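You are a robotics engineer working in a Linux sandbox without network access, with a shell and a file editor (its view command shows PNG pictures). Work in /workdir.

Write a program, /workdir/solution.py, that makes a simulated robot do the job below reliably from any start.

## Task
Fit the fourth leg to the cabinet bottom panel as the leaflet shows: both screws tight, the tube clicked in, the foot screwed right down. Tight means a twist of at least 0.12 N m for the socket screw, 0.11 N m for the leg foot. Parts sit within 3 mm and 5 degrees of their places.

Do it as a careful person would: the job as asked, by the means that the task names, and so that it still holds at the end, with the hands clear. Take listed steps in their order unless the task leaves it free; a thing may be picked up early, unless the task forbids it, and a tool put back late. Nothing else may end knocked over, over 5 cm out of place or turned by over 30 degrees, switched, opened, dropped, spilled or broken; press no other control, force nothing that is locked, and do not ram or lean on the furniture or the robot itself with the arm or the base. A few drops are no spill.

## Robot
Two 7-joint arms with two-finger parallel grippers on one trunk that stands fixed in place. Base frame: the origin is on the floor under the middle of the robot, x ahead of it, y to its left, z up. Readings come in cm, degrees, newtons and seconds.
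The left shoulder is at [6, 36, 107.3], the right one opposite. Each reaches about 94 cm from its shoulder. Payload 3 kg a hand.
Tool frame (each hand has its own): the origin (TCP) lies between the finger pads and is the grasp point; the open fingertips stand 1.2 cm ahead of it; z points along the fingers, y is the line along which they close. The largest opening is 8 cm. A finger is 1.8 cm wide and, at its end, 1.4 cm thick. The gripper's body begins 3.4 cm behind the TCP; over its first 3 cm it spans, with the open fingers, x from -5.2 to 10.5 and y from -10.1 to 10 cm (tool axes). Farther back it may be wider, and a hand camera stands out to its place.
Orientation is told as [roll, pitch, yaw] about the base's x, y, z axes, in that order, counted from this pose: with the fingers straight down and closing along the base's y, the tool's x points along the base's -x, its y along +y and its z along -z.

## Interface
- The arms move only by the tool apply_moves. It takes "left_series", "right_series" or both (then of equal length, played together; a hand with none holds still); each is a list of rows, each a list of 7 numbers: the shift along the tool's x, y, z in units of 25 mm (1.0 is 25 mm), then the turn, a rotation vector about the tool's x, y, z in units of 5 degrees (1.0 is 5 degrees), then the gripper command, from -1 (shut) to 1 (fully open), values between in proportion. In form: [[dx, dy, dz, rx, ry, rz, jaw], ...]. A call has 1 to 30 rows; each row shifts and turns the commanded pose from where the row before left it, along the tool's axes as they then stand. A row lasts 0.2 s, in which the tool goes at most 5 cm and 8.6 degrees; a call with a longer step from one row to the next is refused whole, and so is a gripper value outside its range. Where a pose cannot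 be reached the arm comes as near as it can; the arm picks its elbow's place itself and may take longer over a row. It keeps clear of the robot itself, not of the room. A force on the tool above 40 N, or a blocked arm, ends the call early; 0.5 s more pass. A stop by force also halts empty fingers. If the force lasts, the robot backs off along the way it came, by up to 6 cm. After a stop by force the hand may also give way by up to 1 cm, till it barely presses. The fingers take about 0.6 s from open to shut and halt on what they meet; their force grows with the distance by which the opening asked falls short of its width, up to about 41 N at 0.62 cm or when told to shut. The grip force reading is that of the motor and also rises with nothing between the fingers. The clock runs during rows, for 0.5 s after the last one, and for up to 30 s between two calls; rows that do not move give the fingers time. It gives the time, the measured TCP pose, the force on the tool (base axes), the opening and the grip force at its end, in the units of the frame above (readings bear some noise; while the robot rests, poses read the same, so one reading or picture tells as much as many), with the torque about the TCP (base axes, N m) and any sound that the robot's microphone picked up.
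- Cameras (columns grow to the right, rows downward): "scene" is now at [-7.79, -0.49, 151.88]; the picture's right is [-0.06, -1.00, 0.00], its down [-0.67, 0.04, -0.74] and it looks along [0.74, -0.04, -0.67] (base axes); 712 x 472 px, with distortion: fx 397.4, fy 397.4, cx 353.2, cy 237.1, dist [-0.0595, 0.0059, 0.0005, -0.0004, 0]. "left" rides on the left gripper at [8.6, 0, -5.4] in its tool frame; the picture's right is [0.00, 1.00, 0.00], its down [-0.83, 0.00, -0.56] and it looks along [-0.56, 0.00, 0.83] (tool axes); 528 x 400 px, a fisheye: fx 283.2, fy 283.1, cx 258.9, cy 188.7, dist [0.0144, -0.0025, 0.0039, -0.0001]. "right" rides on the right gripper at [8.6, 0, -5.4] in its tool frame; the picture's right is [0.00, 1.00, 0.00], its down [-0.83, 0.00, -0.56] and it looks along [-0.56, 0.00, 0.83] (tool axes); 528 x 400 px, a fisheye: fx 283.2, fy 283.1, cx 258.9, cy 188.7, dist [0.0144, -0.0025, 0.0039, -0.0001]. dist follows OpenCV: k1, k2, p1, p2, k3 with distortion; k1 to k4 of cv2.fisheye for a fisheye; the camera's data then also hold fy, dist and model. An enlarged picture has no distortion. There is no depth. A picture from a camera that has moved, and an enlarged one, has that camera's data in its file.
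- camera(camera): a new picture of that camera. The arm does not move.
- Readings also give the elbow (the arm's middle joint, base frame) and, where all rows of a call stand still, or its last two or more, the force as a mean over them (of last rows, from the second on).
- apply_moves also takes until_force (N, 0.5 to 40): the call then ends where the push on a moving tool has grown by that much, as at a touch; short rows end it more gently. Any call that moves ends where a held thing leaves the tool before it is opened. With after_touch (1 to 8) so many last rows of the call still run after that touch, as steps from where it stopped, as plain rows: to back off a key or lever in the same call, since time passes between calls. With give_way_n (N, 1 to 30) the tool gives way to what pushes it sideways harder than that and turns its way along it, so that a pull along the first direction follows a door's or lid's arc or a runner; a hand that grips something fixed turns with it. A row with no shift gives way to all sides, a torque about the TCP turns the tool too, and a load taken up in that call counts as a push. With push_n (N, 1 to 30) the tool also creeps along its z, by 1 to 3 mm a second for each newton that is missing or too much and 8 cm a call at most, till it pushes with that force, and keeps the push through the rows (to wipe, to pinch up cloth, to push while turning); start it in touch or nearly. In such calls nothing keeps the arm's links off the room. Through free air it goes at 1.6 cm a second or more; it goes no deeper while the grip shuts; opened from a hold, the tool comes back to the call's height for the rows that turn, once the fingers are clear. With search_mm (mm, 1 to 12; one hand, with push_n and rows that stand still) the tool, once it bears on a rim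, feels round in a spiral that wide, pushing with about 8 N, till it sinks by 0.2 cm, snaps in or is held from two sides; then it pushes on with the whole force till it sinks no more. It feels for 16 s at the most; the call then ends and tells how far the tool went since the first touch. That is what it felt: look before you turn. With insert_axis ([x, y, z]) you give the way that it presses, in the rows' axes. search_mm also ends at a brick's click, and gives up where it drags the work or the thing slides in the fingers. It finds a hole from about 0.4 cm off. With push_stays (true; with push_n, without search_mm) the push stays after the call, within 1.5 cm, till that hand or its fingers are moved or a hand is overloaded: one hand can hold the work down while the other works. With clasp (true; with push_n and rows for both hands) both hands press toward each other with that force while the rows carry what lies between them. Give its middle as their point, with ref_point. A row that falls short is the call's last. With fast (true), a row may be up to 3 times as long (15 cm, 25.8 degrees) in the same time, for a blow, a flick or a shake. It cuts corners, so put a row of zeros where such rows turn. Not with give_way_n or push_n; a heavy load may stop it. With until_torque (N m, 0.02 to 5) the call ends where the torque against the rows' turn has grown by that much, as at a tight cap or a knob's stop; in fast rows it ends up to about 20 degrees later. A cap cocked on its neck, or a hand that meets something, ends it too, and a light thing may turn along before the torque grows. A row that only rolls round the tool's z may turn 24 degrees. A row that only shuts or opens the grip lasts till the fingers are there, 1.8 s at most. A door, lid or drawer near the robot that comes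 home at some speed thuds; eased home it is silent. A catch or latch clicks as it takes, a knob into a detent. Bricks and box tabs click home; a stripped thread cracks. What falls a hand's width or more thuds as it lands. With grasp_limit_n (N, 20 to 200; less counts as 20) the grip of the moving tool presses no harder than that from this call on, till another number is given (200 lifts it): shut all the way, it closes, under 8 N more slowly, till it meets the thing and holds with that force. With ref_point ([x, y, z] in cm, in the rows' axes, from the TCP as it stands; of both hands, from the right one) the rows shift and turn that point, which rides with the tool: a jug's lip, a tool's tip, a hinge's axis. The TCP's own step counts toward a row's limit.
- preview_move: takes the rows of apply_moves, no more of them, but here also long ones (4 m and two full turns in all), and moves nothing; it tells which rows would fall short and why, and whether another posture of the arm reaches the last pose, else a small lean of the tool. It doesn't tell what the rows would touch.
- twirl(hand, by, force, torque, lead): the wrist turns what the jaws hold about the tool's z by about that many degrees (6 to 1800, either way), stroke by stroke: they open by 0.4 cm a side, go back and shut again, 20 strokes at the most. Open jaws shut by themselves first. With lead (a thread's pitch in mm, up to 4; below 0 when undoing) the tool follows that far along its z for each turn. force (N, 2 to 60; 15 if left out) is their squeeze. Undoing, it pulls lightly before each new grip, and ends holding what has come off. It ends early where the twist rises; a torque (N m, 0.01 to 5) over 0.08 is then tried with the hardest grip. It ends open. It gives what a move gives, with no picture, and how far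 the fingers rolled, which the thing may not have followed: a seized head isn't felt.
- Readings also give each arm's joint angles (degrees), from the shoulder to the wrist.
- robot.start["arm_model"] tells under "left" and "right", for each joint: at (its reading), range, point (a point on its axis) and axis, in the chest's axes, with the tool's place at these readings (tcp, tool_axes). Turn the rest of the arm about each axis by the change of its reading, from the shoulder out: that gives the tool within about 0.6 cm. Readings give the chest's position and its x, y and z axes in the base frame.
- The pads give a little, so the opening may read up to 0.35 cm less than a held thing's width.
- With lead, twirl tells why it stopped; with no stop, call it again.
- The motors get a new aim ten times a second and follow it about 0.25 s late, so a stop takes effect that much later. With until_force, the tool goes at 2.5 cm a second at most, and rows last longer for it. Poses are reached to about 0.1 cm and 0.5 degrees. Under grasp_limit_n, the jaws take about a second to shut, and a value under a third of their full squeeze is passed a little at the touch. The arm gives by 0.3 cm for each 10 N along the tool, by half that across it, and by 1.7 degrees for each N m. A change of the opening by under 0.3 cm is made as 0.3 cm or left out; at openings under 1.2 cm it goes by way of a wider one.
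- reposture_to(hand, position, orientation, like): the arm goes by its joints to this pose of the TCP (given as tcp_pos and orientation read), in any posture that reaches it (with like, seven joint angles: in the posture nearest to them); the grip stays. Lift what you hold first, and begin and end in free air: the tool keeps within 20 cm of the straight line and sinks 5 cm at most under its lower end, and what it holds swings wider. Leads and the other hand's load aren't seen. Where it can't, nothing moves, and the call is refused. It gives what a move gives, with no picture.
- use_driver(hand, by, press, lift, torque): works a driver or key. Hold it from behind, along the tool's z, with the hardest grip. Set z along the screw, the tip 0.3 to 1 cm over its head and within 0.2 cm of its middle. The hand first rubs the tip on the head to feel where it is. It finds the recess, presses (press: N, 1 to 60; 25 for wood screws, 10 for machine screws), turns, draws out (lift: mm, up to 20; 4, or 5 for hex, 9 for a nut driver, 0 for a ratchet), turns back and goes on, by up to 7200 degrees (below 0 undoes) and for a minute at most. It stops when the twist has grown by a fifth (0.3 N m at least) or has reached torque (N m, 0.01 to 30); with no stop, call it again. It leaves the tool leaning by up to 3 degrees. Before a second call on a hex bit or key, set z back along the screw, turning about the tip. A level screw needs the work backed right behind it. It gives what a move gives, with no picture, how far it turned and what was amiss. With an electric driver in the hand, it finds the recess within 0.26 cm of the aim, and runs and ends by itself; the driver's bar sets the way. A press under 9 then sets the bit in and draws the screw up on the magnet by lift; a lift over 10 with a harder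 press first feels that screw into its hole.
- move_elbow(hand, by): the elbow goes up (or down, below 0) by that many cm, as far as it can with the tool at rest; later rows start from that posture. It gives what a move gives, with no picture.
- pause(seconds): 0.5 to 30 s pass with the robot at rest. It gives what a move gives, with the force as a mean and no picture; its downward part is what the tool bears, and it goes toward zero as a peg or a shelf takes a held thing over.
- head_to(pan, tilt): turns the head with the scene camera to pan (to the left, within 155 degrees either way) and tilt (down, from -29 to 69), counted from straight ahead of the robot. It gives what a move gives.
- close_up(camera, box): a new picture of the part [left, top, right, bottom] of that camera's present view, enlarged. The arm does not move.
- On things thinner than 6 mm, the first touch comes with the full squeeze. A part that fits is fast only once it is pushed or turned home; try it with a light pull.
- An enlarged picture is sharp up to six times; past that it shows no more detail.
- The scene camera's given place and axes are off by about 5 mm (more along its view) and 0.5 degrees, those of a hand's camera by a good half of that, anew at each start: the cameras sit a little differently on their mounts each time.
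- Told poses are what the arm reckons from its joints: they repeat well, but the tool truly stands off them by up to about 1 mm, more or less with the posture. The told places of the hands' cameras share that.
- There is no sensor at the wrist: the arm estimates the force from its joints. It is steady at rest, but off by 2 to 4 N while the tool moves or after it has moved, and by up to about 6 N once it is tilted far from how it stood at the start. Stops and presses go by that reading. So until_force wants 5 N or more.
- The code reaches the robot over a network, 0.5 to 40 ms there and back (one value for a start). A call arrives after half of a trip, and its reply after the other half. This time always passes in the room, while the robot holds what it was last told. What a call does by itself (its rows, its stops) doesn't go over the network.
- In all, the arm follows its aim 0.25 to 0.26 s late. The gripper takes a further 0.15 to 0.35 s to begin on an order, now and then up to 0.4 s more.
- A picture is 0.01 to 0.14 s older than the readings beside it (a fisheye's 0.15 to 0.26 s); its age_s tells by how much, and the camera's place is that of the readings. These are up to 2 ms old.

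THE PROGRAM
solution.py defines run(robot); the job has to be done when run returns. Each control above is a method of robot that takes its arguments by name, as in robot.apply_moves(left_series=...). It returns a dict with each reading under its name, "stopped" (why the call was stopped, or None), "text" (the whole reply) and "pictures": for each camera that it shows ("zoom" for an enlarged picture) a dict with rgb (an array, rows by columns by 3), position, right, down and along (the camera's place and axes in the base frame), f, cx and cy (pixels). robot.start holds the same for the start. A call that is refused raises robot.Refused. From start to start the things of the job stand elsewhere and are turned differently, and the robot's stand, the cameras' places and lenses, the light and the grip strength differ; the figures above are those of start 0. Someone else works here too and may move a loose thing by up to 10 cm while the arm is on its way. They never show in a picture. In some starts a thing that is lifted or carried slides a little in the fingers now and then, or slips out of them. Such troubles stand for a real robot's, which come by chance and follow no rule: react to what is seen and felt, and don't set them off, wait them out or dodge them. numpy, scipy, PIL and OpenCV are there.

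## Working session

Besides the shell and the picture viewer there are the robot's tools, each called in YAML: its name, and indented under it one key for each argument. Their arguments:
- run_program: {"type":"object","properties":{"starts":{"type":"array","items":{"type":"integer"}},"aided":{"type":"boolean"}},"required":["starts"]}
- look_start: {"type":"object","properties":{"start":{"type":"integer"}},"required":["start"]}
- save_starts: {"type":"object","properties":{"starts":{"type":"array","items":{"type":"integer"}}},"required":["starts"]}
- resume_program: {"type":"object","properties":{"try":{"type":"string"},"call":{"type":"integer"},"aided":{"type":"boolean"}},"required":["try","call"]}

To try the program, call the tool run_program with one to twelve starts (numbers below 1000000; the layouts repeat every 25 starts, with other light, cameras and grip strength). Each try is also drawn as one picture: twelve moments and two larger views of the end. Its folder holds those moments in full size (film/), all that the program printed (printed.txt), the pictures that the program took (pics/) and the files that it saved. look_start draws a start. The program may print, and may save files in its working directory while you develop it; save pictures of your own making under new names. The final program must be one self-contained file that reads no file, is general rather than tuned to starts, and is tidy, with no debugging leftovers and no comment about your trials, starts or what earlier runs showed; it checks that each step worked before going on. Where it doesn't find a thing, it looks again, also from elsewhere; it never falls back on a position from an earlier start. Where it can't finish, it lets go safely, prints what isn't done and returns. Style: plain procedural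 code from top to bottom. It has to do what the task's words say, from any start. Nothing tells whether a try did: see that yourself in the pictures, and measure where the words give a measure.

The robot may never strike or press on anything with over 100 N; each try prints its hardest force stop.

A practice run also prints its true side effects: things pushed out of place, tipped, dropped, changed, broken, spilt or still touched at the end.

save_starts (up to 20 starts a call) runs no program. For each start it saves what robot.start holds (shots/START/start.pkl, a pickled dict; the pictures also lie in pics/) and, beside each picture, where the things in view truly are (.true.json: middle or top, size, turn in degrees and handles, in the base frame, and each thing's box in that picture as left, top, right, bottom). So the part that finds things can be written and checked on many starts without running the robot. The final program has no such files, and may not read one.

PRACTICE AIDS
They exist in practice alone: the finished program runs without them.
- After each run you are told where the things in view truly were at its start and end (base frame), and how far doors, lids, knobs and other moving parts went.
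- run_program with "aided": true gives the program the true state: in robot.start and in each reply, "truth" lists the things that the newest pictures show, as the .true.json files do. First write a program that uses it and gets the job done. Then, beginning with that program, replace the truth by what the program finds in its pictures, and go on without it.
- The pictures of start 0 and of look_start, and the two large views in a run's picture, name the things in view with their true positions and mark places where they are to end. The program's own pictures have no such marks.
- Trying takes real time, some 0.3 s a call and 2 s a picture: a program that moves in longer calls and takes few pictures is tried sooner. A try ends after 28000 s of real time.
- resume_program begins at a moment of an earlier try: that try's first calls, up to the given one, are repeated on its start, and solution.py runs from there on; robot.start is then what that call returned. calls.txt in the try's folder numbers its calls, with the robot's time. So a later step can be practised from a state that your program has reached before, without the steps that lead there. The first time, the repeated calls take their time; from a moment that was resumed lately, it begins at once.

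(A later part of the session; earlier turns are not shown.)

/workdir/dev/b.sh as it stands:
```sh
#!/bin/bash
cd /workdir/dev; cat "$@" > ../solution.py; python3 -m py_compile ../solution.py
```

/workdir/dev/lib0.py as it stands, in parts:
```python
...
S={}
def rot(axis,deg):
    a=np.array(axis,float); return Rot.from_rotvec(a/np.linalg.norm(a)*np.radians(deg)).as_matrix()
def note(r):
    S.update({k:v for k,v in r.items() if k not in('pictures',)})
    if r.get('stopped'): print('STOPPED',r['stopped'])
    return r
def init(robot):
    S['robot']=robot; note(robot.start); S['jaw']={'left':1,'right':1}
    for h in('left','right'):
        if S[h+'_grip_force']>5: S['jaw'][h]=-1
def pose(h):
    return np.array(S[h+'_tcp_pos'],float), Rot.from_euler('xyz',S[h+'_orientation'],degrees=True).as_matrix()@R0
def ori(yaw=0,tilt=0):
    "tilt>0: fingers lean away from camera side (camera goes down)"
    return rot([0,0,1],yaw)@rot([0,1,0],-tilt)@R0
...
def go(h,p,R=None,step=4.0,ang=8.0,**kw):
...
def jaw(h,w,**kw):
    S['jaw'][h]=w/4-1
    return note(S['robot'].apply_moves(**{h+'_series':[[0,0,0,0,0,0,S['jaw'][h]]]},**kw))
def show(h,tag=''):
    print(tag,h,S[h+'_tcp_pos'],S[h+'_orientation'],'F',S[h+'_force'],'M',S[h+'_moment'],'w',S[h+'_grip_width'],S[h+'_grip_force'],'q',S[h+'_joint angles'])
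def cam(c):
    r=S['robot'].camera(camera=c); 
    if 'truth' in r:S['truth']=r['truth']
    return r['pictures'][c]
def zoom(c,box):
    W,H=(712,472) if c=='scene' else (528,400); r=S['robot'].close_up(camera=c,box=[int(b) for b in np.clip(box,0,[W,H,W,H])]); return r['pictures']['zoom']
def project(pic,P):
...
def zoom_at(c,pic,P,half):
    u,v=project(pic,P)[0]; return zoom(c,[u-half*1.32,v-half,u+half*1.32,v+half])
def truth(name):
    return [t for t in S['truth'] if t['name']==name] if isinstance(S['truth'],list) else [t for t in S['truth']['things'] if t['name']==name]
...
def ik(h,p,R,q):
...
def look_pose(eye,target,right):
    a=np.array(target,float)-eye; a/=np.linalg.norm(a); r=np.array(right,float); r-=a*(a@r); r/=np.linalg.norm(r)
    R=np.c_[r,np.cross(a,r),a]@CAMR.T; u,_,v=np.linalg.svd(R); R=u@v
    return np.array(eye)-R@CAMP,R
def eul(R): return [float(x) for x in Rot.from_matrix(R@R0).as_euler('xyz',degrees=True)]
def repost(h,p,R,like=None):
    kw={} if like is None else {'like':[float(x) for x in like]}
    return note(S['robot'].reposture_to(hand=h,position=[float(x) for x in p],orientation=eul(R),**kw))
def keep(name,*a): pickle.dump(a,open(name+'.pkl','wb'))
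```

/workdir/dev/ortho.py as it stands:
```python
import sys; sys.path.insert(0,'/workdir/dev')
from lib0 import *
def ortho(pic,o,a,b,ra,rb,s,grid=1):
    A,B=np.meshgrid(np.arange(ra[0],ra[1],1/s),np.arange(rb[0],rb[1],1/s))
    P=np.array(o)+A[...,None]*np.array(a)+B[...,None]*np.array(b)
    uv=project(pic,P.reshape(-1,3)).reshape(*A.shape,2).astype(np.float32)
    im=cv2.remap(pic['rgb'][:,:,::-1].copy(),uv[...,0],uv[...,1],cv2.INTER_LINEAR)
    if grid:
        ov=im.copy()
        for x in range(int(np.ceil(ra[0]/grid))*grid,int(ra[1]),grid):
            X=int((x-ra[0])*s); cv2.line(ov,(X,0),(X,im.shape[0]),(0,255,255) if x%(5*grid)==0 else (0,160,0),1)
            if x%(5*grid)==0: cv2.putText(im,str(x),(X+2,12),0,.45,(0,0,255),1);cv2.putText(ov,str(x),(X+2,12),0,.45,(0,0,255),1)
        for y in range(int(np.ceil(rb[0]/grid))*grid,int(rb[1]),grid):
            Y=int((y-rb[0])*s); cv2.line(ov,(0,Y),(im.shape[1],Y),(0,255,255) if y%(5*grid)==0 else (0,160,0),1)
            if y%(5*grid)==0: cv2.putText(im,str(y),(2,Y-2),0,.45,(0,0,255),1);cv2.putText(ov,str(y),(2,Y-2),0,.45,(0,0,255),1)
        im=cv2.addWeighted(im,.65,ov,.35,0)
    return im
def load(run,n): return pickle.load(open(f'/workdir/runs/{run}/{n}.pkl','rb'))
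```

```bash
cd /workdir; grep -v "^{" runs/009_start2/printed.txt; python3 -c "
import sys; sys.path.insert(0,'dev')
from ortho import *
r='009_start2'; ims=[]
for n in('d1','d2'):
    z,z2,c,az=load(r,n); ims.append(ortho(z,c,rot([0,0,1],az)@[0,1,0],[0,0,-1],(-6,6),(-10,17),28))
p,z,g=load(r,'d3'); 
p0,z0=load(r,'d0')
a=np.hstack(ims); b=np.vstack([cv2.resize(z['rgb'][:,:,::-1],(500,378)),cv2.resize(p['rgb'][:,:,::-1],(500,378))])
import glob
s=cv2.imread(sorted(glob.glob('runs/009_start2/pics/*zoom.png'))[-2])
b2=np.vstack([cv2.resize(s,(500,378)),cv2.resize(p0['rgb'][:,:,::-1],(500,378))])
cv2.imwrite('my/a.png',np.hstack([a,b,b2]))
"
```

```text
 right [73.99, -24.03, 102.15] [-0.2, -44.9, 0.2] F [0.0, -0.1, -2.1] M [0.01, -0.17, 0.37] w 8.0 0.2 q [26.3, 18.5, -22.0, 119.3, -41.3, -1.6, 49.8]
 right [81.41, -24.0, 93.94] [0.4, -61.9, -0.3] F [-1.7, 0.4, -0.4] M [0.03, -0.19, 0.27] w 8.0 0.0 q [48.5, 57.1, -54.4, 105.2, -22.4, -31.2, 62.6]
 right [88.74, -24.08, 89.25] [0.4, -62.0, -0.3] F [-1.1, 0.2, -2.5] M [0.0, -0.25, 0.29] w 8.0 0.1 q [34.2, 67.2, -44.9, 81.9, -23.0, -23.5, 62.9]
 right [88.77, -24.09, 89.27] [-0.2, -62.0, -0.2] F [-1.6, 1.3, -3.0] M [-0.05, -0.34, 0.18] w 4.19 27.5 q [34.7, 67.3, -45.3, 82.0, -22.4, -22.9, 62.9]
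dict_keys(['position', 'right', 'down', 'along', 'f', 'cx', 'cy', 'fy', 'dist', 'model', 'age_s', 'rgb'])
 right [88.76, -24.02, 98.16] [0.3, -62.0, -0.3] F [-1.4, 2.0, -6.6] M [0.17, -0.33, 0.01] w 4.19 27.0 q [31.2, 53.2, -38.5, 86.0, -31.8, -17.6, 59.8]
 right [61.93, -5.14, 99.86] [-0.3, -61.8, 70.5] F [-0.2, 0.7, -4.5] M [0.18, 0.1, 0.05] w 4.19 27.3 q [-22.1, 41.4, 37.8, 104.7, -108.1, -33.2, 51.2]
[  27.09342437   27.102978    -17.41069668   91.26264697   52.54755784
   78.91265173 -117.59769619]
 left [67.05, 8.86, 103.98] [0.1, -44.1, -110.2] F [-0.7, -0.2, 1.5] M [-0.13, -0.04, 0.07] w 8.0 0.1 q [24.6, 26.8, -14.3, 91.2, 51.3, 78.3, -117.2]
[ 38.40515955  -4.27674457  -0.69858234 138.87178523  76.76219375
   8.70217261 -85.5478681 ]
 left [53.18, 6.41, 103.97] [0.0, -44.1, -50.1] F [-1.6, -1.6, 1.3] M [-0.12, -0.06, 0.16] w 8.0 0.1 q [42.2, -4.3, -4.5, 138.9, 76.5, 8.6, -85.5]
 left [62.2, -4.39, 113.87] [0.2, 0.1, -110.0] F [0.5, 1.0, 1.6] M [-0.31, 0.03, -0.02] w 8.0 0.1 q [32.9, 25.8, 3.9, 72.9, -1.9, 81.2, -73.3]
 left [62.13, -4.37, 105.04] [-0.3, -0.1, -109.9] F [0.7, -1.1, 1.0] M [-0.03, 0.05, -0.04] w 8.0 0.0 q [32.2, 26.9, 4.4, 84.1, -2.0, 69.4, -73.1]
 left [62.11, -4.38, 105.03] [-0.5, 0.0, -109.9] F [-1.5, -0.2, 1.2] M [-0.1, 0.07, -0.06] w 4.19 26.8 q [32.2, 27.0, 4.4, 83.9, -2.0, 69.6, -73.0]
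 right [61.98, -5.15, 99.89] [0.1, -61.7, 69.9] F [3.2, 0.3, -4.8] M [0.15, 0.2, 0.08] w 4.19 27.1 q [-21.9, 41.3, 37.5, 104.6, -108.0, -33.2, 51.6]
 left [62.16, -4.39, 104.9] [-0.5, 0.0, -109.9] F [0.4, -1.6, 1.1] M [-0.09, 0.05, 0.06] w 4.19 27.2 q [32.2, 27.1, 4.4, 83.9, -2.0, 69.5, -73.1]
 right [57.8, -16.34, 99.92] [-1.1, -62.0, 70.9] F [-0.7, 1.9, -3.0] M [0.22, -0.05, -0.03] w 8.0 0.1 q [-49.9, 43.1, 54.5, 116.2, -124.0, -32.4, 52.9]
```

View /workdir/my/a.png

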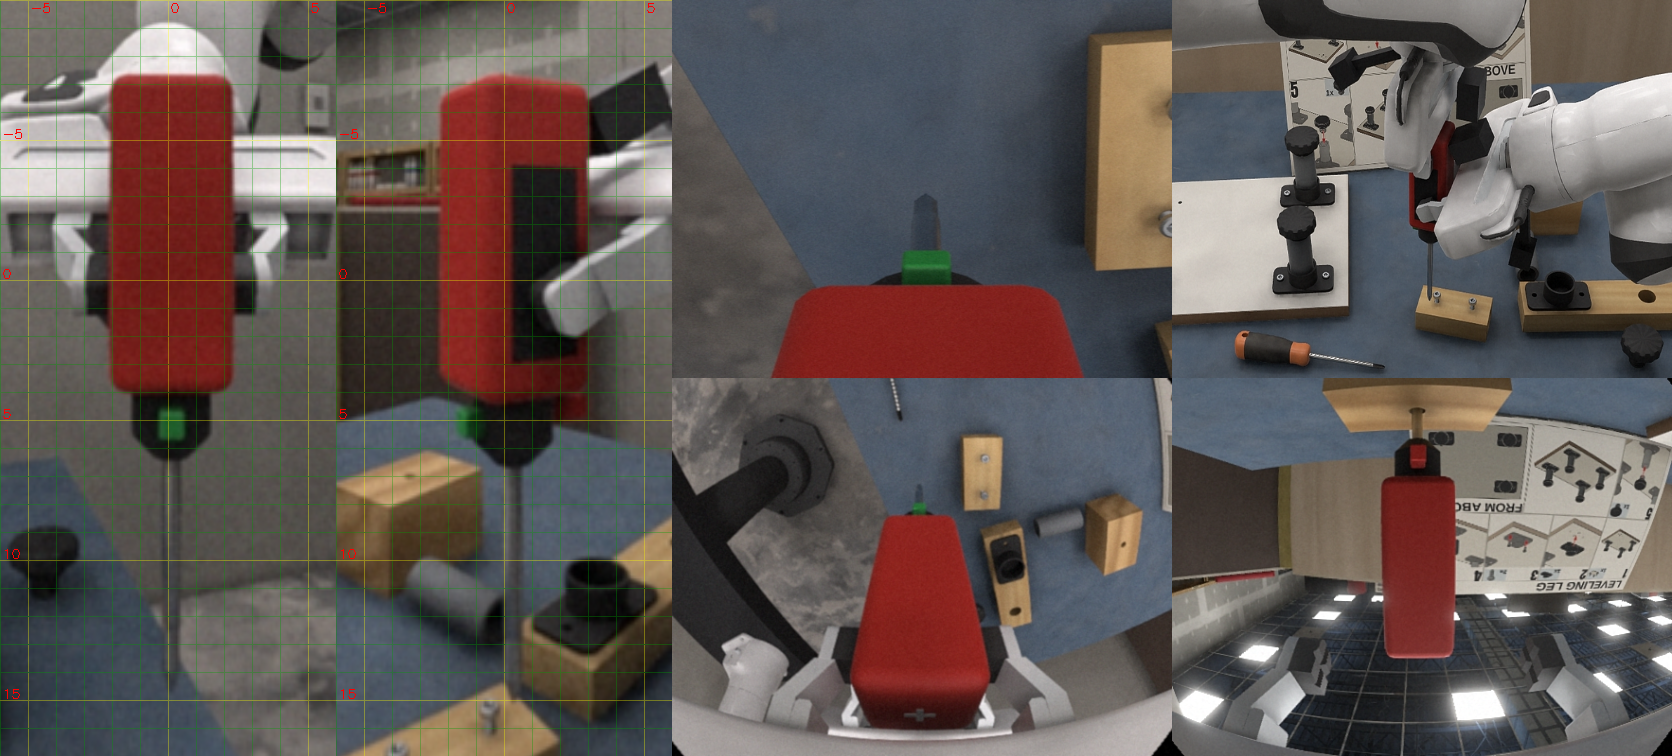

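```bash
cd /workdir/dev; cat > e5.py <<'E'
def run(robot):
    init(robot)
    go('right',[55,-40,104],ori(0))
    pc=np.array([82.6,27.8,0]); H=pc+rot([0,0,1],-93)@[12,-9.5,75.8]
    views=[]
    for yaw,h in((0,14),(60,10),(-60,16),(-120,10),(-170,14),(-90,20),(0,7)):
        R=ori(yaw); go('left',H+[0,0,max(h,15)],R) ; go('left',H+[0,0,h],R)
        p=cam('left'); views.append((p,zoom_at('left',p,H,min(120,1300/(h+5))),pose('left')))
    keep('holes',*views)
    go('left',H+[0,0,20],ori(0)); 
    L=pc+rot([0,0,1],-93)@[-12,-9.5,75.8]
    go('left',L+[0,0,20],ori(0)); p=cam('left'); keep('leg',p,zoom_at('left',p,L+[0,0,5],80))
    go('left',[50,45,104],ori(0))
    T=np.array([81.3,-19.5,75.7]); v=[]
    for az in (0,180):
      for t in truth('leg tube'): print(t)
    for eye,r in(([76,-32,86],[-1,0,0]),([76,-8,86],[1,0,0])):
        pp,R=look_pose(eye,T,r); print(pp,eul(R))
        go('right',np.r_[pp[:2],104],ori(0))
        q=ik('right',pp,R,S['right_joint angles']); print(q)
        go('right',np.r_[pp[:2],104],R); go('right',pp,R); show('right')
        p=cam('right'); v.append(zoom_at('right',p,T,90))
        go('right',np.r_[pp[:2],104],R)
    keep('tube',*v)
    v=[]
    for C in([67.7,-5.8,78],[77.6,-1.7,78],[60,-18.1,77]):
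      for yaw in(0,-90):
        go('right',np.array(C)+[-5,-3,13],ori(yaw)); p=cam('right'); v.append(zoom_at('right',p,C,75))
    keep('parts',*v)
E
./b.sh lib0.py e5.py
```

```text
(no output)
```

run_program:
  starts: [6]
  aided: true

```text
start 6: the program ran to its end; ended at 66 s after 64 calls; force stops 0; side effects: none; picture: runs/010_start6/film.png
truly, at the start (base frame, cm): cabinet bottom panel middle [82.6, 27.8, 80.1], turned -93.0 degrees; leg socket middle [67.7, -5.8, 77.8], turned -86.0 degrees; socket screw middle [78.1, 0.7, 77.2], turned 78.0 degrees; socket screw middle [77.1, -4.2, 77.2], turned 78.0 degrees; leg tube middle [81.3, -19.5, 75.7], turned -110.0 degrees; leg foot middle [60.0, -18.1, 76.0], turned -94.0 degrees; leg parts block middle [68.1, -11.8, 75.5], turned -86.0 degrees; electric cross screwdriver middle [89.4, -9.0, 89.9], turned -90.0 degrees; cross screwdriver middle [60.8, 42.8, 75.5], turned -101.0 degrees; way bar (green end pushed in: it drives in; red: o middle [88.9, -9.0, 84.8], slid to 0.5 (shut -0.5, open 0.5); screw block middle [77.6, -1.7, 75.5], turned -102.0 degrees; electric cross screwdriver shaft middle [89.5, -9.0, 79.5], turned to 0.0 degrees (shut 0.0, open 360.0); tool block middle [89.5, -9.0, 77.5], turned -90.0 degrees
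truly, at the end (base frame, cm): cabinet bottom panel middle [82.6, 27.8, 80.1], turned -93.0 degrees; leg socket middle [67.7, -5.8, 77.8], turned -86.0 degrees; socket screw middle [78.1, 0.7, 77.2], turned 78.0 degrees; socket screw middle [77.1, -4.2, 77.2], turned 78.0 degrees; leg tube middle [81.3, -19.5, 75.7], turned -110.0 degrees; leg foot middle [60.0, -18.1, 76.0], turned -94.0 degrees; leg parts block middle [68.1, -11.8, 75.5], turned -86.0 degrees; cross screwdriver middle [60.8, 42.8, 75.5], turned -101.0 degrees; screw block middle [77.6, -1.7, 75.5], turned -102.0 degrees; way bar (green end pushed in: it drives in; red: o middle [88.9, -9.0, 84.8], slid to 0.5 (shut -0.5, open 0.5); electric cross screwdriver middle [89.4, -9.0, 89.9], turned -90.0 degrees; electric cross screwdriver shaft middle [89.5, -9.0, 79.5], turned to 0.0 degrees (shut 0.0, open 360.0); tool block middle [89.5, -9.0, 77.5], turned -90.0 degrees
truly, parts that move: way bar (green end pushed in: it drives in; red: o slides from -5 (shut) to 5 (open) mm: 5 at the start, 5 to 5 on the way, 5 at the end; electric cross screwdriver shaft turns from 0 (shut) to 360 (open) degrees: 0 at the start, 0 to 0 on the way, 0 at the end
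{'name': 'leg tube', 'centre': [81.3, -19.5, 75.7], 'size': [3.4, 3.4, 7.5], 'yaw': -110.0, 'tilt': 90, 'foot_top_z': [74.0, 77.4]}
{'name': 'leg tube', 'centre': [81.3, -19.5, 75.7], 'size': [3.4, 3.4, 7.5], 'yaw': -110.0, 'tilt': 90, 'foot_top_z': [74.0, 77.4]}
[ 78.89228229 -22.58537013  83.52624828] [-11.959730818360143, -17.373908605110422, 79.44636030665326]
[ -9.99364208  47.39616268  21.8951842   93.89209693  -5.50397419
  24.74811653 -70.00074374]
 right [78.97, -22.46, 83.6] [-12.0, -17.6, 79.4] F [-0.2, 2.8, 0.3] M [-0.22, 0.05, -0.06] w 8.0 0.0 q [-6.3, 46.5, 18.0, 93.8, 1.2, 24.6, -74.1]
[ 79.01974209 -17.27291243  83.16905444] [12.96980540838284, -15.154849790329417, -79.10098356155609]
[ 32.26742601  50.82751699 -19.65662503  84.91422621  -3.01417471
  35.40503041 100.61577071]
 right [79.05, -17.26, 83.21] [12.8, -15.2, -79.0] F [-0.3, 1.4, 0.1] M [0.06, 0.07, -0.06] w 8.0 0.1 q [29.1, 50.1, -15.7, 84.6, -8.1, 35.9, 103.3]
```

```bash
cd /workdir; python3 -c "
import sys; sys.path.insert(0,'dev')
from ortho import *
r='010_start6'; ims=[]
pc=np.array([82.6,27.8,75.8]); Q=rot([0,0,1],-93)
for p,z,g in load(r,'holes')[:4]:
    ims.append(ortho(z,pc,Q[:,0],-Q[:,1],(6,20),(4,15),25))
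a=np.hstack(ims)
ims=[cv2.resize(z['rgb'][:,:,::-1],(350,265),interpolation=cv2.INTER_AREA) for z in load(r,'tube')+load(r,'parts')[:4]+load(r,'parts')[5:]+load(r,'leg')[1:]]
cv2.imwrite('my/a.png',np.vstack([a,np.hstack(ims[:4]),np.hstack(ims[4:8])]))
"; ls -l --time-style=full-iso runs/010_start6/pics | awk '{print $7,$9}' | grep png | head -40 | tr '\n' ' '
```

```text
00:00:00.000000000 000_left.png 00:00:00.000000000 000_right.png 00:00:00.000000000 000_scene.png 00:00:00.000000000 004_left.png 00:00:00.000000000 005_zoom.png 00:00:00.000000000 009_left.png 00:00:00.000000000 010_zoom.png 00:00:00.000000000 014_left.png 00:00:00.000000000 015_zoom.png 00:00:00.000000000 018_left.png 00:00:00.000000000 019_zoom.png 00:00:00.000000000 023_left.png 00:00:00.000000000 024_zoom.png 00:00:00.000000000 027_left.png 00:00:00.000000000 028_zoom.png 00:00:00.000000000 032_left.png 00:00:00.000000000 033_zoom.png 00:00:00.000000000 036_left.png 00:00:00.000000000 037_zoom.png 00:00:00.000000000 044_right.png 00:00:00.000000000 045_zoom.png 00:00:00.000000000 051_right.png 00:00:00.000000000 052_zoom.png 00:00:00.000000000 056_right.png 00:00:00.000000000 057_zoom.png 00:00:00.000000000 059_right.png 00:00:00.000000000 060_zoom.png 00:00:00.000000000 063_right.png 00:00:00.000000000 064_zoom.png 00:00:00.000000000 066_right.png 00:00:00.000000000 067_zoom.png 00:00:00.000000000 070_right.png 00:00:00.000000000 071_zoom.png 00:00:00.000000000 073_right.png 00:00:00.000000000 074_zoom.png 
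```

View /workdir/my/a.png

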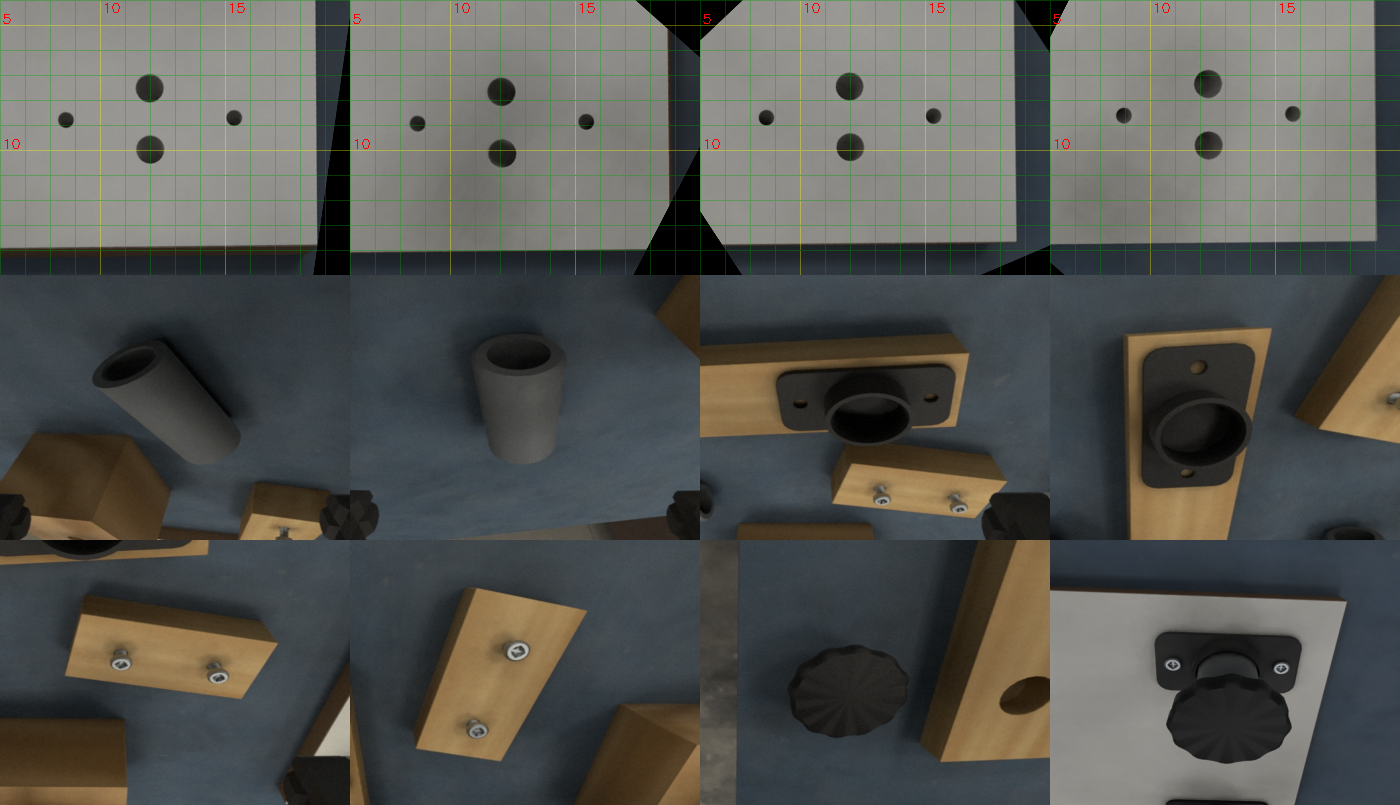

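```bash
cd /workdir/dev; cat > t2.py <<'E'
from ortho import *
from scipy.optimize import least_squares
np.set_printoptions(precision=3,suppress=True,linewidth=200)
r='010_start6'
pc=np.array([82.6,27.8,75.8]); Q=rot([0,0,1],-93)
obs=[]
for p,z,g in load(r,'holes'):
    im=ortho(z,pc,Q[:,0],-Q[:,1],(7,17),(6,12),50,0).astype(float).mean(2)
    m=(im<0.6*np.median(im)).astype(np.uint8)
    n,l,st,ce=cv2.connectedComponentsWithStats(m)
    c=[(ce[i,0]/50+7,ce[i,1]/50+6,2*np.sqrt(st[i,4]/np.pi)/50) for i in range(1,n) if 200<st[i,4]<4000]
    c.sort(key=lambda a:a[0]+.3*a[1]); c=np.array(c); print(c.ravel())
    P=pc+c[:,:1]*Q[:,0]-c[:,1:2]*Q[:,1]
    obs.append((z,project(z,P)))
    print('  campos in tool',g[1].T@(z['position']-g[0]),g[1].T@z['along'],z['f'])
def fix(z,x):
    A=np.c_[z['right'],z['down'],z['along']]; B=A@Rot.from_rotvec(np.radians(x[3:6])).as_matrix()
    return dict(z,position=z['position']+A@x[:3],right=B[:,0],down=B[:,1],along=B[:,2])
def res(x,idx):
    a,b=x[10:12]; L=np.array([[-a,0,0],[0,b,0],[0,-b,0],[a,0,0]])@rot([0,0,1],x[9]).T+x[6:9]
    out=[x[:3]/.3*.02,x[3:6]/.3*.02]
    for i in idx:
        z,uv=obs[i]; out.append(((project(fix(z,x),L)-uv)*np.linalg.norm(x[6:9]-z['position'])/z['f']).ravel())
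    return np.concatenate(out)
for idx in(range(7),[0,2,3],[0,3],[0,4],[1,3,6],[0,3,6]):
    s=least_squares(res,np.r_[np.zeros(6),73,16,75.8,-93,3.3,1.2],args=(idx,))
    print(list(idx),s.x, Q.T@(s.x[6:9]-pc)); print('   ',res(s.x,range(7))[6:].reshape(7,4,2).mean(1).ravel())
E
python3 t2.py
```

```text
[ 8.618  8.783  0.616 11.967  7.516  1.098 11.991  9.968  1.095 15.346  8.703  0.615]
  campos in tool [ 8.57 -0.1  -5.32] [-0.564  0.     0.826] 749.3
[ 8.689  8.928  0.61  12.039  7.659  1.112 12.072 10.12   1.111 15.434  8.858  0.621]
  campos in tool [ 8.693 -0.097 -5.361] [-0.563  0.     0.827] 585.7
[ 8.634  8.693  0.609 11.962  7.446  1.086 11.988  9.871  1.089 15.317  8.624  0.606]
  campos in tool [ 8.514 -0.006 -5.37 ] [-0.563  0.001  0.827] 829.5
[ 8.931  8.598  0.612 12.294  7.334  1.096 12.321  9.795  1.092 15.69   8.533  0.598]
  campos in tool [ 8.534  0.119 -5.341] [-0.561  0.001  0.828] 584.5
[ 9.008  8.675  0.604 12.34   7.425  1.081 12.36   9.854  1.083 15.689  8.607  0.606]
  campos in tool [ 8.687  0.097 -5.365] [-0.562  0.001  0.827] 756.1
[ 8.709  8.633  0.607 12.034  7.39   1.083 12.059  9.814  1.085 15.387  8.57   0.607]
  campos in tool [ 8.55   0.047 -5.355] [-0.563  0.002  0.826] 995.8
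[ 8.569  8.734  0.612 11.939  7.452  1.104 11.961  9.923  1.1   15.339  8.644  0.611]
  campos in tool [ 8.55  -0.089 -5.36 ] [-0.563 -0.     0.827] 453.8
[0, 1, 2, 3, 4, 5, 6] [ -0.268   0.19   -0.149  -0.35    0.2     0.227  73.229  16.104  76.411 -92.523   3.302   1.201] [12.171 -8.746  0.611]
    [-0.008 -0.044  0.012 -0.004  0.002  0.045 -0.006 -0.028 -0.013  0.008  0.011 -0.003  0.002  0.024]
[0, 2, 3] [ -0.317   0.296   0.215  -0.329   0.433   0.363  73.237  16.147  76.824 -92.57    3.187   1.159] [12.127 -8.741  1.024]
    [-0.002 -0.006 -0.01   0.121  0.008  0.007 -0.006 -0.    -0.082 -0.019 -0.024 -0.105  0.045  0.204]
[0, 3] [ -0.193   0.077   0.052   0.     -0.037   0.01   73.23   16.087  76.022 -92.409   3.328   1.212] [12.187 -8.744  0.222]
    [-0.     0.     0.007 -0.008  0.025  0.124 -0.    -0.     0.027  0.06   0.066  0.116 -0.028  0.006]
[0, 4] [ -0.186   0.014   0.001   0.016  -0.017   0.022  73.268  16.102  75.765 -92.415   3.359   1.223] [12.17  -8.707 -0.035]
    [-0.    -0.001 -0.023 -0.038  0.041  0.109  0.002 -0.079  0.     0.001  0.079  0.099 -0.026 -0.055]
[1, 3, 6] [ -0.269   0.      0.029  -0.004   0.192   0.173  73.24   16.093  75.876 -92.474   3.359   1.222] [12.181 -8.734  0.076]
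    [-0.014  0.025  0.006  0.004  0.004  0.146  0.002 -0.004  0.002  0.072  0.023  0.142 -0.008  0.   ]
[0, 3, 6] [ -0.254   0.069   0.051   0.021   0.121   0.129  73.223  16.094  76.    -92.456   3.331   1.214] [12.181 -8.751  0.2  ]
    [ 0.002  0.     0.027 -0.002  0.01   0.123 -0.    -0.001  0.014  0.072  0.033  0.119 -0.002  0.   ]
```

```bash
cd /workdir/dev; cat >> lib0.py <<'E'
def full(r): print({k:v for k,v in r.items() if k not in ('text','pictures','truth') and not k.startswith(('left_','right_','chest','head','left joints','right joints'))})
def push(h,n=2,**kw):
    r=note(S['robot'].apply_moves(**{h+'_series':[[0,0,0,0,0,0,S['jaw'][h]]]*n},**kw)); full(r); show(h); return r
def tell(*names):
    for n in names:
        for t in truth(n): print('   ',n,t['centre'],t.get('yaw'),t.get('tilt'),t.get('foot_top_z'))
def exact(h,p,R,**kw):
    go(h,p,R,**kw); go(h,p,R,step=.5)
E
cat > e6.py <<'E'
def run(robot):
    init(robot)
    go('right',[55,-40,104],ori(0))
    C=np.array([67.7,-5.8,0]); H=np.array([73.25,16.1,0]); hy=-92.5
    R=ori(-86)
    go('left',C+[0,0,90],R); exact('left',C+[0,0,82],R); show('left'); note(robot.pause(seconds=.5)); show('left')
    go('left',C+[0,0,79.0],R,step=1); show('left'); jaw('left',0); show('left')
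    go('left',C+[0,0,86],R,step=2); show('left')
    p=cam('left'); keep('sock',p,pose('left')); tell('leg socket')
    R=ori(hy)
    go('left',H+[0,0,86],R); exact('left',H+[.15,0.1,79.5],R)
    push('left',push_n=15,search_mm=5)
    p=cam('left'); tell('leg socket','cabinet bottom panel')
    jaw('left',6); go('left',H+[0,0,95],R); 
    go('left',[55,35,104],ori(0))
    # screw block
    B=np.array([77.6,-1.7,76.6]); R=ori(78-180,0); R=rot([-.44,.9,0],-15)@R
    go('right',B+[0,0,14],R); show('right'); go('right',B,R,step=2,until_force=8); show('right'); jaw('right',0); show('right')
    g=pose('right')
    go('right',g[0]+[0,0,7],g[1]); go('right',g[0]+[-17,5,7],g[1]); go('right',g[0]+[-17,5,-.3],g[1],step=1,until_force=6); show('right')
    jaw('right',7); go('right',g[0]+[-17,5,15],g[1]); cam('right'); tell('socket screw','screw block')
    # driver
    D=np.array([89.5,-9,0]); R=ori(8,62)
    go('right',[74,-14,102],ori(8,45)); show('right')
    go('right',D+[-8,-1,94],R); show('right')
    go('right',D+[-.8,-.1,89.2],R,step=1,until_force=6); show('right')
    jaw('right',0); show('right')
    g=pose('right')
    go('right',g[0]+[0,0,9],R,step=1.5); show('right')
    go('right',[68,0,100],ori(50,62)); show('right')
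    c=pose('right')[0]+rot([0,0,1],50)@[.8,0,0]
    repost('left',c+[0,0,16],ori(-130)); show('left')
    go('left',c+[0,0,5.2],ori(-130),step=1,until_force=6); show('left')
    jaw('left',0); jaw('right',8); show('left')
    go('right',pose('right')[0]+rot([0,0,1],50)@[-12,0,0]); show('right')
    go('right',[55,-40,104],ori(0))
    cam('left'); tell('electric cross screwdriver','socket screw'); print(truth('electric cross screwdriver shaft'))
E
./b.sh lib0.py e6.py
```

```text
(no output)
```

run_program:
  starts: [6]
  aided: true

```text
start 6: the program ran to its end; ended at 76 s after 39 calls; force stops 0; side effects: lg rack power is still touched; picture: runs/011_start6/film.png
truly, at the start (base frame, cm): cabinet bottom panel middle [82.6, 27.8, 80.1], turned -93.0 degrees; leg socket middle [67.7, -5.8, 77.8], turned -86.0 degrees; socket screw middle [78.1, 0.7, 77.2], turned 78.0 degrees; socket screw middle [77.1, -4.2, 77.2], turned 78.0 degrees; leg tube middle [81.3, -19.5, 75.7], turned -110.0 degrees; leg foot middle [60.0, -18.1, 76.0], turned -94.0 degrees; leg parts block middle [68.1, -11.8, 75.5], turned -86.0 degrees; electric cross screwdriver middle [89.4, -9.0, 89.9], turned -90.0 degrees; cross screwdriver middle [60.8, 42.8, 75.5], turned -101.0 degrees; way bar (green end pushed in: it drives in; red: o middle [88.9, -9.0, 84.8], slid to 0.5 (shut -0.5, open 0.5); screw block middle [77.6, -1.7, 75.5], turned -102.0 degrees; electric cross screwdriver shaft middle [89.5, -9.0, 79.5], turned to 0.0 degrees (shut 0.0, open 360.0); tool block middle [89.5, -9.0, 77.5], turned -90.0 degrees
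truly, at the end (base frame, cm): cabinet bottom panel middle [82.6, 27.8, 80.1], turned -93.0 degrees; leg socket middle [73.2, 16.3, 76.7], turned -92.0 degrees; socket screw middle [61.4, 5.6, 77.2], turned 77.0 degrees; socket screw middle [60.3, 0.8, 77.2], turned 78.0 degrees; leg tube middle [81.3, -19.5, 75.7], turned -110.0 degrees; leg foot middle [60.0, -18.1, 76.0], turned -94.0 degrees; electric cross screwdriver middle [68.6, 0.7, 100.4], turned -47.0 degrees; way bar (green end pushed in: it drives in; red: o middle [68.3, 0.3, 95.4], slid to 0.5 (shut -0.5, open 0.5); electric cross screwdriver shaft middle [68.6, 0.6, 90.0], turned to -0.0 degrees (shut 0.0, open 360.0); screw block middle [60.8, 3.2, 75.5], turned -103.0 degrees; leg parts block middle [68.1, -11.8, 75.5], turned -86.0 degrees; tool block middle [89.5, -9.0, 77.5], turned -90.0 degrees
truly, parts that move: way bar (green end pushed in: it drives in; red: o slides from -5 (shut) to 5 (open) mm: 5 at the start, 5 to 5 on the way, 5 at the end; electric cross screwdriver shaft turns from 0 (shut) to 360 (open) degrees: 0 at the start, 0 to 0 on the way, -0 at the end
64.9, -19.2, 69.6, 28.0, 34.4, 113.8]
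 right [77.61, -1.84, 76.72] [11.8, 9.3, -100.9] F [-0.2, 1.7, 2.2] M [-0.06, 0.16, 0.0] w 5.15 45.1 q [39.1, 64.7, -19.0, 69.5, 28.0, 34.8, 113.3]
STOPPED stopped in row 8 (right hand): the force on the tool changed by as much as was asked; the commanded pose now lies on the row's line, as far along as the tool got
 right [60.6, 3.15, 76.74] [11.9, 9.3, -100.8] F [1.2, 1.9, 1.5] M [-0.2, 0.22, 0.22] w 5.15 45.0 q [64.9, 49.8, -27.8, 104.3, 47.1, 21.0, 107.4]
    socket screw [61.4, 5.6, 77.3] 77.0 1 [76.2, 78.3]
    socket screw [60.3, 0.8, 77.2] 78.0 0 [76.2, 78.3]
    screw block [60.8, 3.2, 75.5] -103.0 0 [74.0, 77.0]
 right [74.01, -14.06, 102.1] [-0.5, -45.0, 8.4] F [0.8, 2.6, 1.2] M [0.15, 0.11, -0.18] w 6.95 0.1 q [43.4, 23.1, -27.3, 117.2, -4.9, -2.0, 19.0]
 right [81.52, -9.97, 94.0] [0.8, -61.8, 7.2] F [0.7, 2.8, 0.2] M [0.1, -0.03, -0.15] w 6.95 0.1 q [44.9, 51.7, -31.3, 98.2, 4.5, -23.4, 25.0]
 right [88.68, -9.09, 89.29] [0.1, -62.0, 8.0] F [0.1, 3.7, 1.4] M [0.09, 0.08, -0.03] w 6.95 0.1 q [35.9, 67.8, -28.0, 72.2, 4.2, -15.3, 26.2]
 right [88.69, -9.09, 89.28] [-0.1, -62.0, 8.3] F [2.0, 3.4, 0.8] M [0.25, 0.09, -0.06] w 4.42 45.3 q [35.9, 67.8, -28.0, 72.2, 4.2, -15.3, 26.1]
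 right [88.71, -8.97, 98.23] [-0.4, -61.9, 8.5] F [1.3, 3.2, -2.9] M [0.19, 0.11, -0.04] w 4.42 44.9 q [36.1, 56.4, -26.4, 77.8, 1.4, -10.6, 23.4]
 right [67.95, -0.03, 99.84] [-1.1, -62.2, 50.7] F [2.0, 3.7, -3.7] M [0.16, 0.27, 0.2] w 4.42 44.7 q [7.6, 34.2, 12.3, 111.3, -51.9, -31.0, 24.6]
 left [68.5, 0.55, 115.78] [-0.2, 0.1, -130.0] F [-0.7, -0.1, 1.0] M [-0.07, -0.06, 0.06] w 6.05 0.2 q [15.8, 36.0, 23.6, 56.2, -13.7, 90.3, -94.7]
 left [68.44, 0.56, 105.04] [0.2, -0.3, -129.9] F [0.2, -1.9, 0.7] M [0.14, -0.01, 0.0] w 6.05 0.0 q [12.7, 34.3, 23.5, 75.2, -13.3, 73.1, -93.5]
 left [68.47, 0.56, 104.93] [0.1, -0.3, -129.9] F [0.8, -0.8, 0.6] M [-0.01, 0.07, 0.05] w 4.42 44.7 q [12.7, 34.4, 23.5, 75.1, -13.3, 73.0, -93.6]
 right [60.17, -9.17, 99.94] [-1.2, -62.2, 50.7] F [2.9, 4.9, 0.9] M [0.1, 0.37, 0.14] w 8.0 0.1 q [-31.9, 28.4, 47.2, 138.2, -39.5, -33.0, -3.8]
    electric cross screwdriver [68.6, 0.7, 100.4] -47.0 0 [93.7, 107.1]
    socket screw [61.4, 5.6, 77.2] 77.0 0 [76.2, 78.3]
    socket screw [60.3, 0.8, 77.2] 78.0 0 [76.2, 78.3]
[{'name': 'electric cross screwdriver shaft', 'centre': [68.6, 0.6, 90.0], 'moves': 'turns', 'axis': [0.0, 0.01, 1.0], 'pivot': [68.6, 0.6, 85.1], 'now': -0.0, 'shut_open': [0.0, 360.0]}]
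```

```bash
cd /workdir; cat runs/011_start6/printed.txt | cut -c1-260 | head -24; tail -2 runs/011_start6/calls.txt
```

```text
 left [67.72, -5.77, 81.94] [0.0, -0.1, -85.9] F [-0.2, -1.6, 2.2] M [0.02, -0.02, -0.14] w 8.0 0.1 q [22.8, 54.6, 15.8, 74.0, -16.0, 53.4, -44.1]
 left [67.69, -5.8, 81.93] [0.0, -0.1, -85.9] F [-0.4, -1.6, 2.3] M [0.02, -0.03, -0.13] w 8.0 0.1 q [22.8, 54.7, 15.8, 74.0, -16.0, 53.4, -44.1]
 left [67.65, -5.77, 78.94] [0.0, -0.1, -85.9] F [-0.9, 0.0, 0.3] M [-0.08, -0.08, -0.09] w 8.0 0.1 q [23.2, 57.8, 15.2, 73.0, -16.4, 51.4, -44.0]
 left [67.63, -5.76, 78.99] [-0.1, 0.0, -86.2] F [0.2, 0.3, 2.3] M [-0.1, 0.04, -0.1] w 4.15 45.0 q [23.2, 57.7, 15.3, 73.1, -16.5, 51.4, -44.3]
 left [67.68, -5.84, 85.96] [0.0, 0.3, -86.2] F [0.9, -0.6, -0.5] M [-0.04, -0.02, 0.02] w 4.15 44.8 q [22.6, 50.9, 16.4, 74.4, -15.5, 57.0, -44.5]
    leg socket [67.7, -5.9, 84.9] -86.0 0 [83.1, 86.7]
STOPPED stopped in row 2 (left hand): it sank and bears again, or is held from two sides; the commanded pose is now the measured one
{'stopped': 'stopped in row 2 (left hand): it sank and bears again, or is held from two sides; the commanded pose is now the measured one', 'time_s': 20.4, 'the left tool went since the first touch': [-0.23, 0.13, -0.9], 'stopped in row 2 (left hand)': 'it san
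 left [73.19, 16.34, 77.82] [-0.1, -0.1, -92.9] F [0.4, -0.4, 1.5] M [0.05, -0.07, 0.06] w 4.15 45.4 q [3.9, 50.8, 14.7, 88.1, -16.5, 43.2, -67.4]
    leg socket [73.2, 16.3, 76.7] -92.0 0 [75.0, 78.5]
    cabinet bottom panel [82.6, 27.8, 80.1] -93.0 0 [74.0, 86.2]
 right [77.6, -1.61, 90.64] [11.8, 9.3, -101.2] F [1.0, 2.0, 0.9] M [-0.08, 0.18, 0.03] w 8.0 0.1 q [37.6, 49.1, -16.6, 75.1, 17.7, 43.1, 118.9]
 right [77.63, -1.76, 76.61] [12.0, 9.3, -101.2] F [-0.5, 1.0, 1.1] M [-0.04, 0.13, 0.05] w 8.0 0.1 q [39.3, 64.9, -19.2, 69.6, 28.0, 34.4, 113.8]
 right [77.61, -1.84, 76.72] [11.8, 9.3, -100.9] F [-0.2, 1.7, 2.2] M [-0.06, 0.16, 0.0] w 5.15 45.1 q [39.1, 64.7, -19.0, 69.5, 28.0, 34.8, 113.3]
STOPPED stopped in row 8 (right hand): the force on the tool changed by as much as was asked; the commanded pose now lies on the row's line, as far along as the tool got
 right [60.6, 3.15, 76.74] [11.9, 9.3, -100.8] F [1.2, 1.9, 1.5] M [-0.2, 0.22, 0.22] w 5.15 45.0 q [64.9, 49.8, -27.8, 104.3, 47.1, 21.0, 107.4]
    socket screw [61.4, 5.6, 77.3] 77.0 1 [76.2, 78.3]
    socket screw [60.3, 0.8, 77.2] 78.0 0 [76.2, 78.3]
    screw block [60.8, 3.2, 75.5] -103.0 0 [74.0, 77.0]
 right [74.01, -14.06, 102.1] [-0.5, -45.0, 8.4] F [0.8, 2.6, 1.2] M [0.15, 0.11, -0.18] w 6.95 0.1 q [43.4, 23.1, -27.3, 117.2, -4.9, -2.0, 19.0]
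 right [81.52, -9.97, 94.0] [0.8, -61.8, 7.2] F [0.7, 2.8, 0.2] M [0.1, -0.03, -0.15] w 6.95 0.1 q [44.9, 51.7, -31.3, 98.2, 4.5, -23.4, 25.0]
 right [88.68, -9.09, 89.29] [0.1, -62.0, 8.0] F [0.1, 3.7, 1.4] M [0.09, 0.08, -0.03] w 6.95 0.1 q [35.9, 67.8, -28.0, 72.2, 4.2, -15.3, 26.2]
 right [88.69, -9.09, 89.28] [-0.1, -62.0, 8.3] F [2.0, 3.4, 0.8] M [0.25, 0.09, -0.06] w 4.42 45.3 q [35.9, 67.8, -28.0, 72.2, 4.2, -15.3, 26.1]
 right [88.71, -8.97, 98.23] [-0.4, -61.9, 8.5] F [1.3, 3.2, -2.9] M [0.19, 0.11, -0.04] w 4.42 44.9 q [36.1, 56.4, -26.4, 77.8, 1.4, -10.6, 23.4]
38 76.3 s apply_moves
39 76.3 s camera
```

```bash
cd /workdir/dev; cat > e7.py <<'E'
def run(robot):
    init(robot); S['jaw']['left']=-1
    def tip():
        return np.array(truth('electric cross screwdriver shaft')[0]['pivot'])
    cam('left'); R=pose('left')[1]; t=R.T@(tip()-pose('left')[0]); print(t)
    R=ori(-60)
    for k,(sc,hole) in enumerate((([61.4,5.6,78.3],[73.35,19.65,76.4]),([60.3,.8,78.3],[73.05,12.95,76.4]))):
        sc=np.array(sc); hole=np.array(hole)
        go('left',sc+[0,0,6]-R@t,R); exact('left',sc+[0,0,.7]-R@t,R); show('left')
        z=zoom('left',[215,80,303,146]); print(tip())
        r=note(robot.use_driver(hand='left',by=360,press=5,lift=20)); full(r); show('left')
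        z=zoom('left',[215,70,303,136]); tell('socket screw'); print(tip())
        go('left',sc+[0,0,6]-R@t,R); go('left',hole+[0,0,8]-R@t,R); exact('left',hole+[0,0,2.5]-R@t,R); show('left')
        z=zoom('left',[200,60,318,149]); tell('socket screw'); print(tip())
        r=note(robot.use_driver(hand='left',by=3600,press=20,lift=15)); full(r); show('left')
        z=zoom('left',[200,60,318,149]); tell('socket screw','leg socket')
        go('left',hole+[0,0,8]-R@t,R)
E
./b.sh lib0.py e7.py
```

```text
(no output)
```

resume_program:
  try: "011_start6"
  call: 39
  aided: true

```text
start 6: the program ran to its end; ended at 450 s after 29 calls; force stops 0; side effects: lg rack power is still touched; picture: runs/012_start6/film.png
truly, at the start (base frame, cm): cabinet bottom panel middle [82.6, 27.8, 80.1], turned -93.0 degrees; leg socket middle [67.7, -5.8, 77.8], turned -86.0 degrees; socket screw middle [78.1, 0.7, 77.2], turned 78.0 degrees; socket screw middle [77.1, -4.2, 77.2], turned 78.0 degrees; leg tube middle [81.3, -19.5, 75.7], turned -110.0 degrees; leg foot middle [60.0, -18.1, 76.0], turned -94.0 degrees; leg parts block middle [68.1, -11.8, 75.5], turned -86.0 degrees; electric cross screwdriver middle [89.4, -9.0, 89.9], turned -90.0 degrees; cross screwdriver middle [60.8, 42.8, 75.5], turned -101.0 degrees; way bar (green end pushed in: it drives in; red: o middle [88.9, -9.0, 84.8], slid to 0.5 (shut -0.5, open 0.5); screw block middle [77.6, -1.7, 75.5], turned -102.0 degrees; electric cross screwdriver shaft middle [89.5, -9.0, 79.5], turned to 0.0 degrees (shut 0.0, open 360.0); tool block middle [89.5, -9.0, 77.5], turned -90.0 degrees
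truly, at the end (base frame, cm): cabinet bottom panel middle [79.3, 28.1, 80.1], turned -102.0 degrees; leg socket middle [66.3, 16.9, 77.6], turned -106.0 degrees; socket screw middle [61.9, 5.5, 77.2], turned -106.0 degrees; socket screw middle [61.0, 0.6, 77.2], turned 81.0 degrees; leg tube middle [81.3, -19.5, 75.7], turned -110.0 degrees; leg foot middle [60.0, -18.1, 76.0], turned -94.0 degrees; electric cross screwdriver middle [72.4, 13.6, 99.8], turned 30.0 degrees; way bar (green end pushed in: it drives in; red: o middle [72.1, 13.8, 94.8], slid to 0.5 (shut -0.5, open 0.5); electric cross screwdriver shaft middle [71.2, 14.9, 89.6], turned to -8416.7 degrees (shut 0.0, open 360.0); screw block middle [61.4, 3.0, 75.5], turned -100.0 degrees; leg parts block middle [68.1, -11.8, 75.5], turned -86.0 degrees; tool block middle [89.5, -9.0, 77.5], turned -90.0 degrees; cross screwdriver middle [60.8, 42.8, 75.5], turned -101.0 degrees; leaflet middle [112.0, 19.9, 87.3], turned -91.0 degrees
truly, parts that move: way bar (green end pushed in: it drives in; red: o slides from -5 (shut) to 5 (open) mm: 5 at the start, 5 to 5 on the way, 5 at the end; electric cross screwdriver shaft turns from 0 (shut) to 360 (open) degrees: 0 at the start, -8416.7 to 0 on the way, -8416.7 at the end
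eft [61.52, 5.41, 98.85] [0.1, 0.0, -60.1] F [0.1, -1.5, -0.2] M [-0.14, -0.18, -0.04] w 4.42 44.8 q [15.4, 19.8, 14.8, 105.1, -6.1, 55.8, -27.3]
[61.5  5.6 79. ]
STOPPED nothing hangs on the bit
{'stopped': 'nothing hangs on the bit', 'time_s': 184.9, 'turned': 0.0}
 left [61.57, 5.32, 101.85] [-0.1, -0.4, -104.2] F [0.3, -0.5, -3.3] M [0.01, -0.01, -0.06] w 4.4 44.1 q [9.3, 18.7, 21.7, 102.9, -7.4, 59.8, -70.6]
    socket screw [61.5, 5.6, 77.3] -109.0 8 [76.1, 78.4]
    socket screw [60.3, 0.8, 77.2] 78.0 0 [76.2, 78.3]
[61.6  5.4 82. ]
 left [73.5, 19.44, 98.73] [-0.2, 0.3, -60.0] F [-0.1, 0.7, -2.1] M [-0.18, -0.09, -0.11] w 4.4 43.7 q [4.9, 30.8, 11.0, 87.8, -6.4, 62.3, -42.6]
    socket screw [61.5, 5.6, 77.3] -109.0 8 [76.1, 78.4]
    socket screw [60.3, 0.8, 77.2] 78.0 0 [76.2, 78.3]
[73.2 19.7 78.9]
STOPPED the bit has found no recess
{'stopped': 'the bit has found no recess', 'time_s': 267.8, 'turned': 0.0}
 left [73.34, 19.33, 94.25] [0.3, -0.2, -60.0] F [-0.1, -0.6, -4.4] M [-0.1, -0.11, -0.14] w 4.38 42.5 q [5.0, 33.0, 10.8, 91.3, -7.1, 56.0, -42.0]
    socket screw [61.5, 5.6, 77.3] -109.0 8 [76.1, 78.4]
    socket screw [60.3, 0.8, 77.2] 78.0 0 [76.2, 78.3]
    leg socket [73.1, 16.3, 76.7] -92.0 0 [75.0, 78.5]
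 left [60.37, 0.7, 98.82] [0.0, 0.0, -60.1] F [0.7, 0.6, -2.0] M [-0.21, -0.04, -0.01] w 4.3 39.0 q [17.7, 22.6, 17.2, 101.3, -7.8, 57.2, -22.1]
[57.4  3.  79.3]
STOPPED the bit has found no recess
{'stopped': 'the bit has found no recess', 'time_s': 366.8, 'turned': 0.0}
 left [57.86, 2.66, 93.92] [4.1, -8.9, -126.5] F [-0.6, -0.6, -2.6] M [-0.05, -0.13, -0.11] w 4.25 37.8 q [-0.1, 22.4, 32.8, 114.5, -3.9, 43.2, -93.1]
    socket screw [61.9, 5.5, 77.2] -106.0 0 [76.2, 78.3]
    socket screw [61.0, 0.6, 77.2] 81.0 0 [76.2, 78.3]
[58.4  2.8 74.1]
 left [73.19, 12.8, 98.67] [-0.1, 0.1, -59.9] F [0.0, 0.3, -2.7] M [-0.28, -0.27, -0.03] w 4.25 37.4 q [7.0, 34.3, 15.6, 83.0, -9.6, 64.2, -35.6]
    socket screw [61.9, 5.5, 77.2] -106.0 0 [76.2, 78.3]
    socket screw [61.0, 0.6, 77.2] 81.0 0 [76.2, 78.3]
[70.5 15.4 79.2]
STOPPED the bit has found no recess
{'stopped': 'the bit has found no recess', 'time_s': 448.9, 'turned': 0.0}
 left [70.71, 14.8, 96.01] [2.6, -9.3, -60.2] F [0.4, -0.7, -2.2] M [0.04, 0.05, -0.09] w 4.22 36.9 q [1.3, 26.4, 17.9, 102.7, -4.9, 43.5, -39.8]
    socket screw [61.9, 5.5, 77.2] -106.0 0 [76.2, 78.3]
    socket screw [61.0, 0.6, 77.2] 81.0 0 [76.2, 78.3]
    leg socket [66.3, 16.9, 77.6] -106.0 0 [75.9, 79.4]
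```

```bash
cd /workdir; ls runs | tail -1
```

```text
012_start6
```

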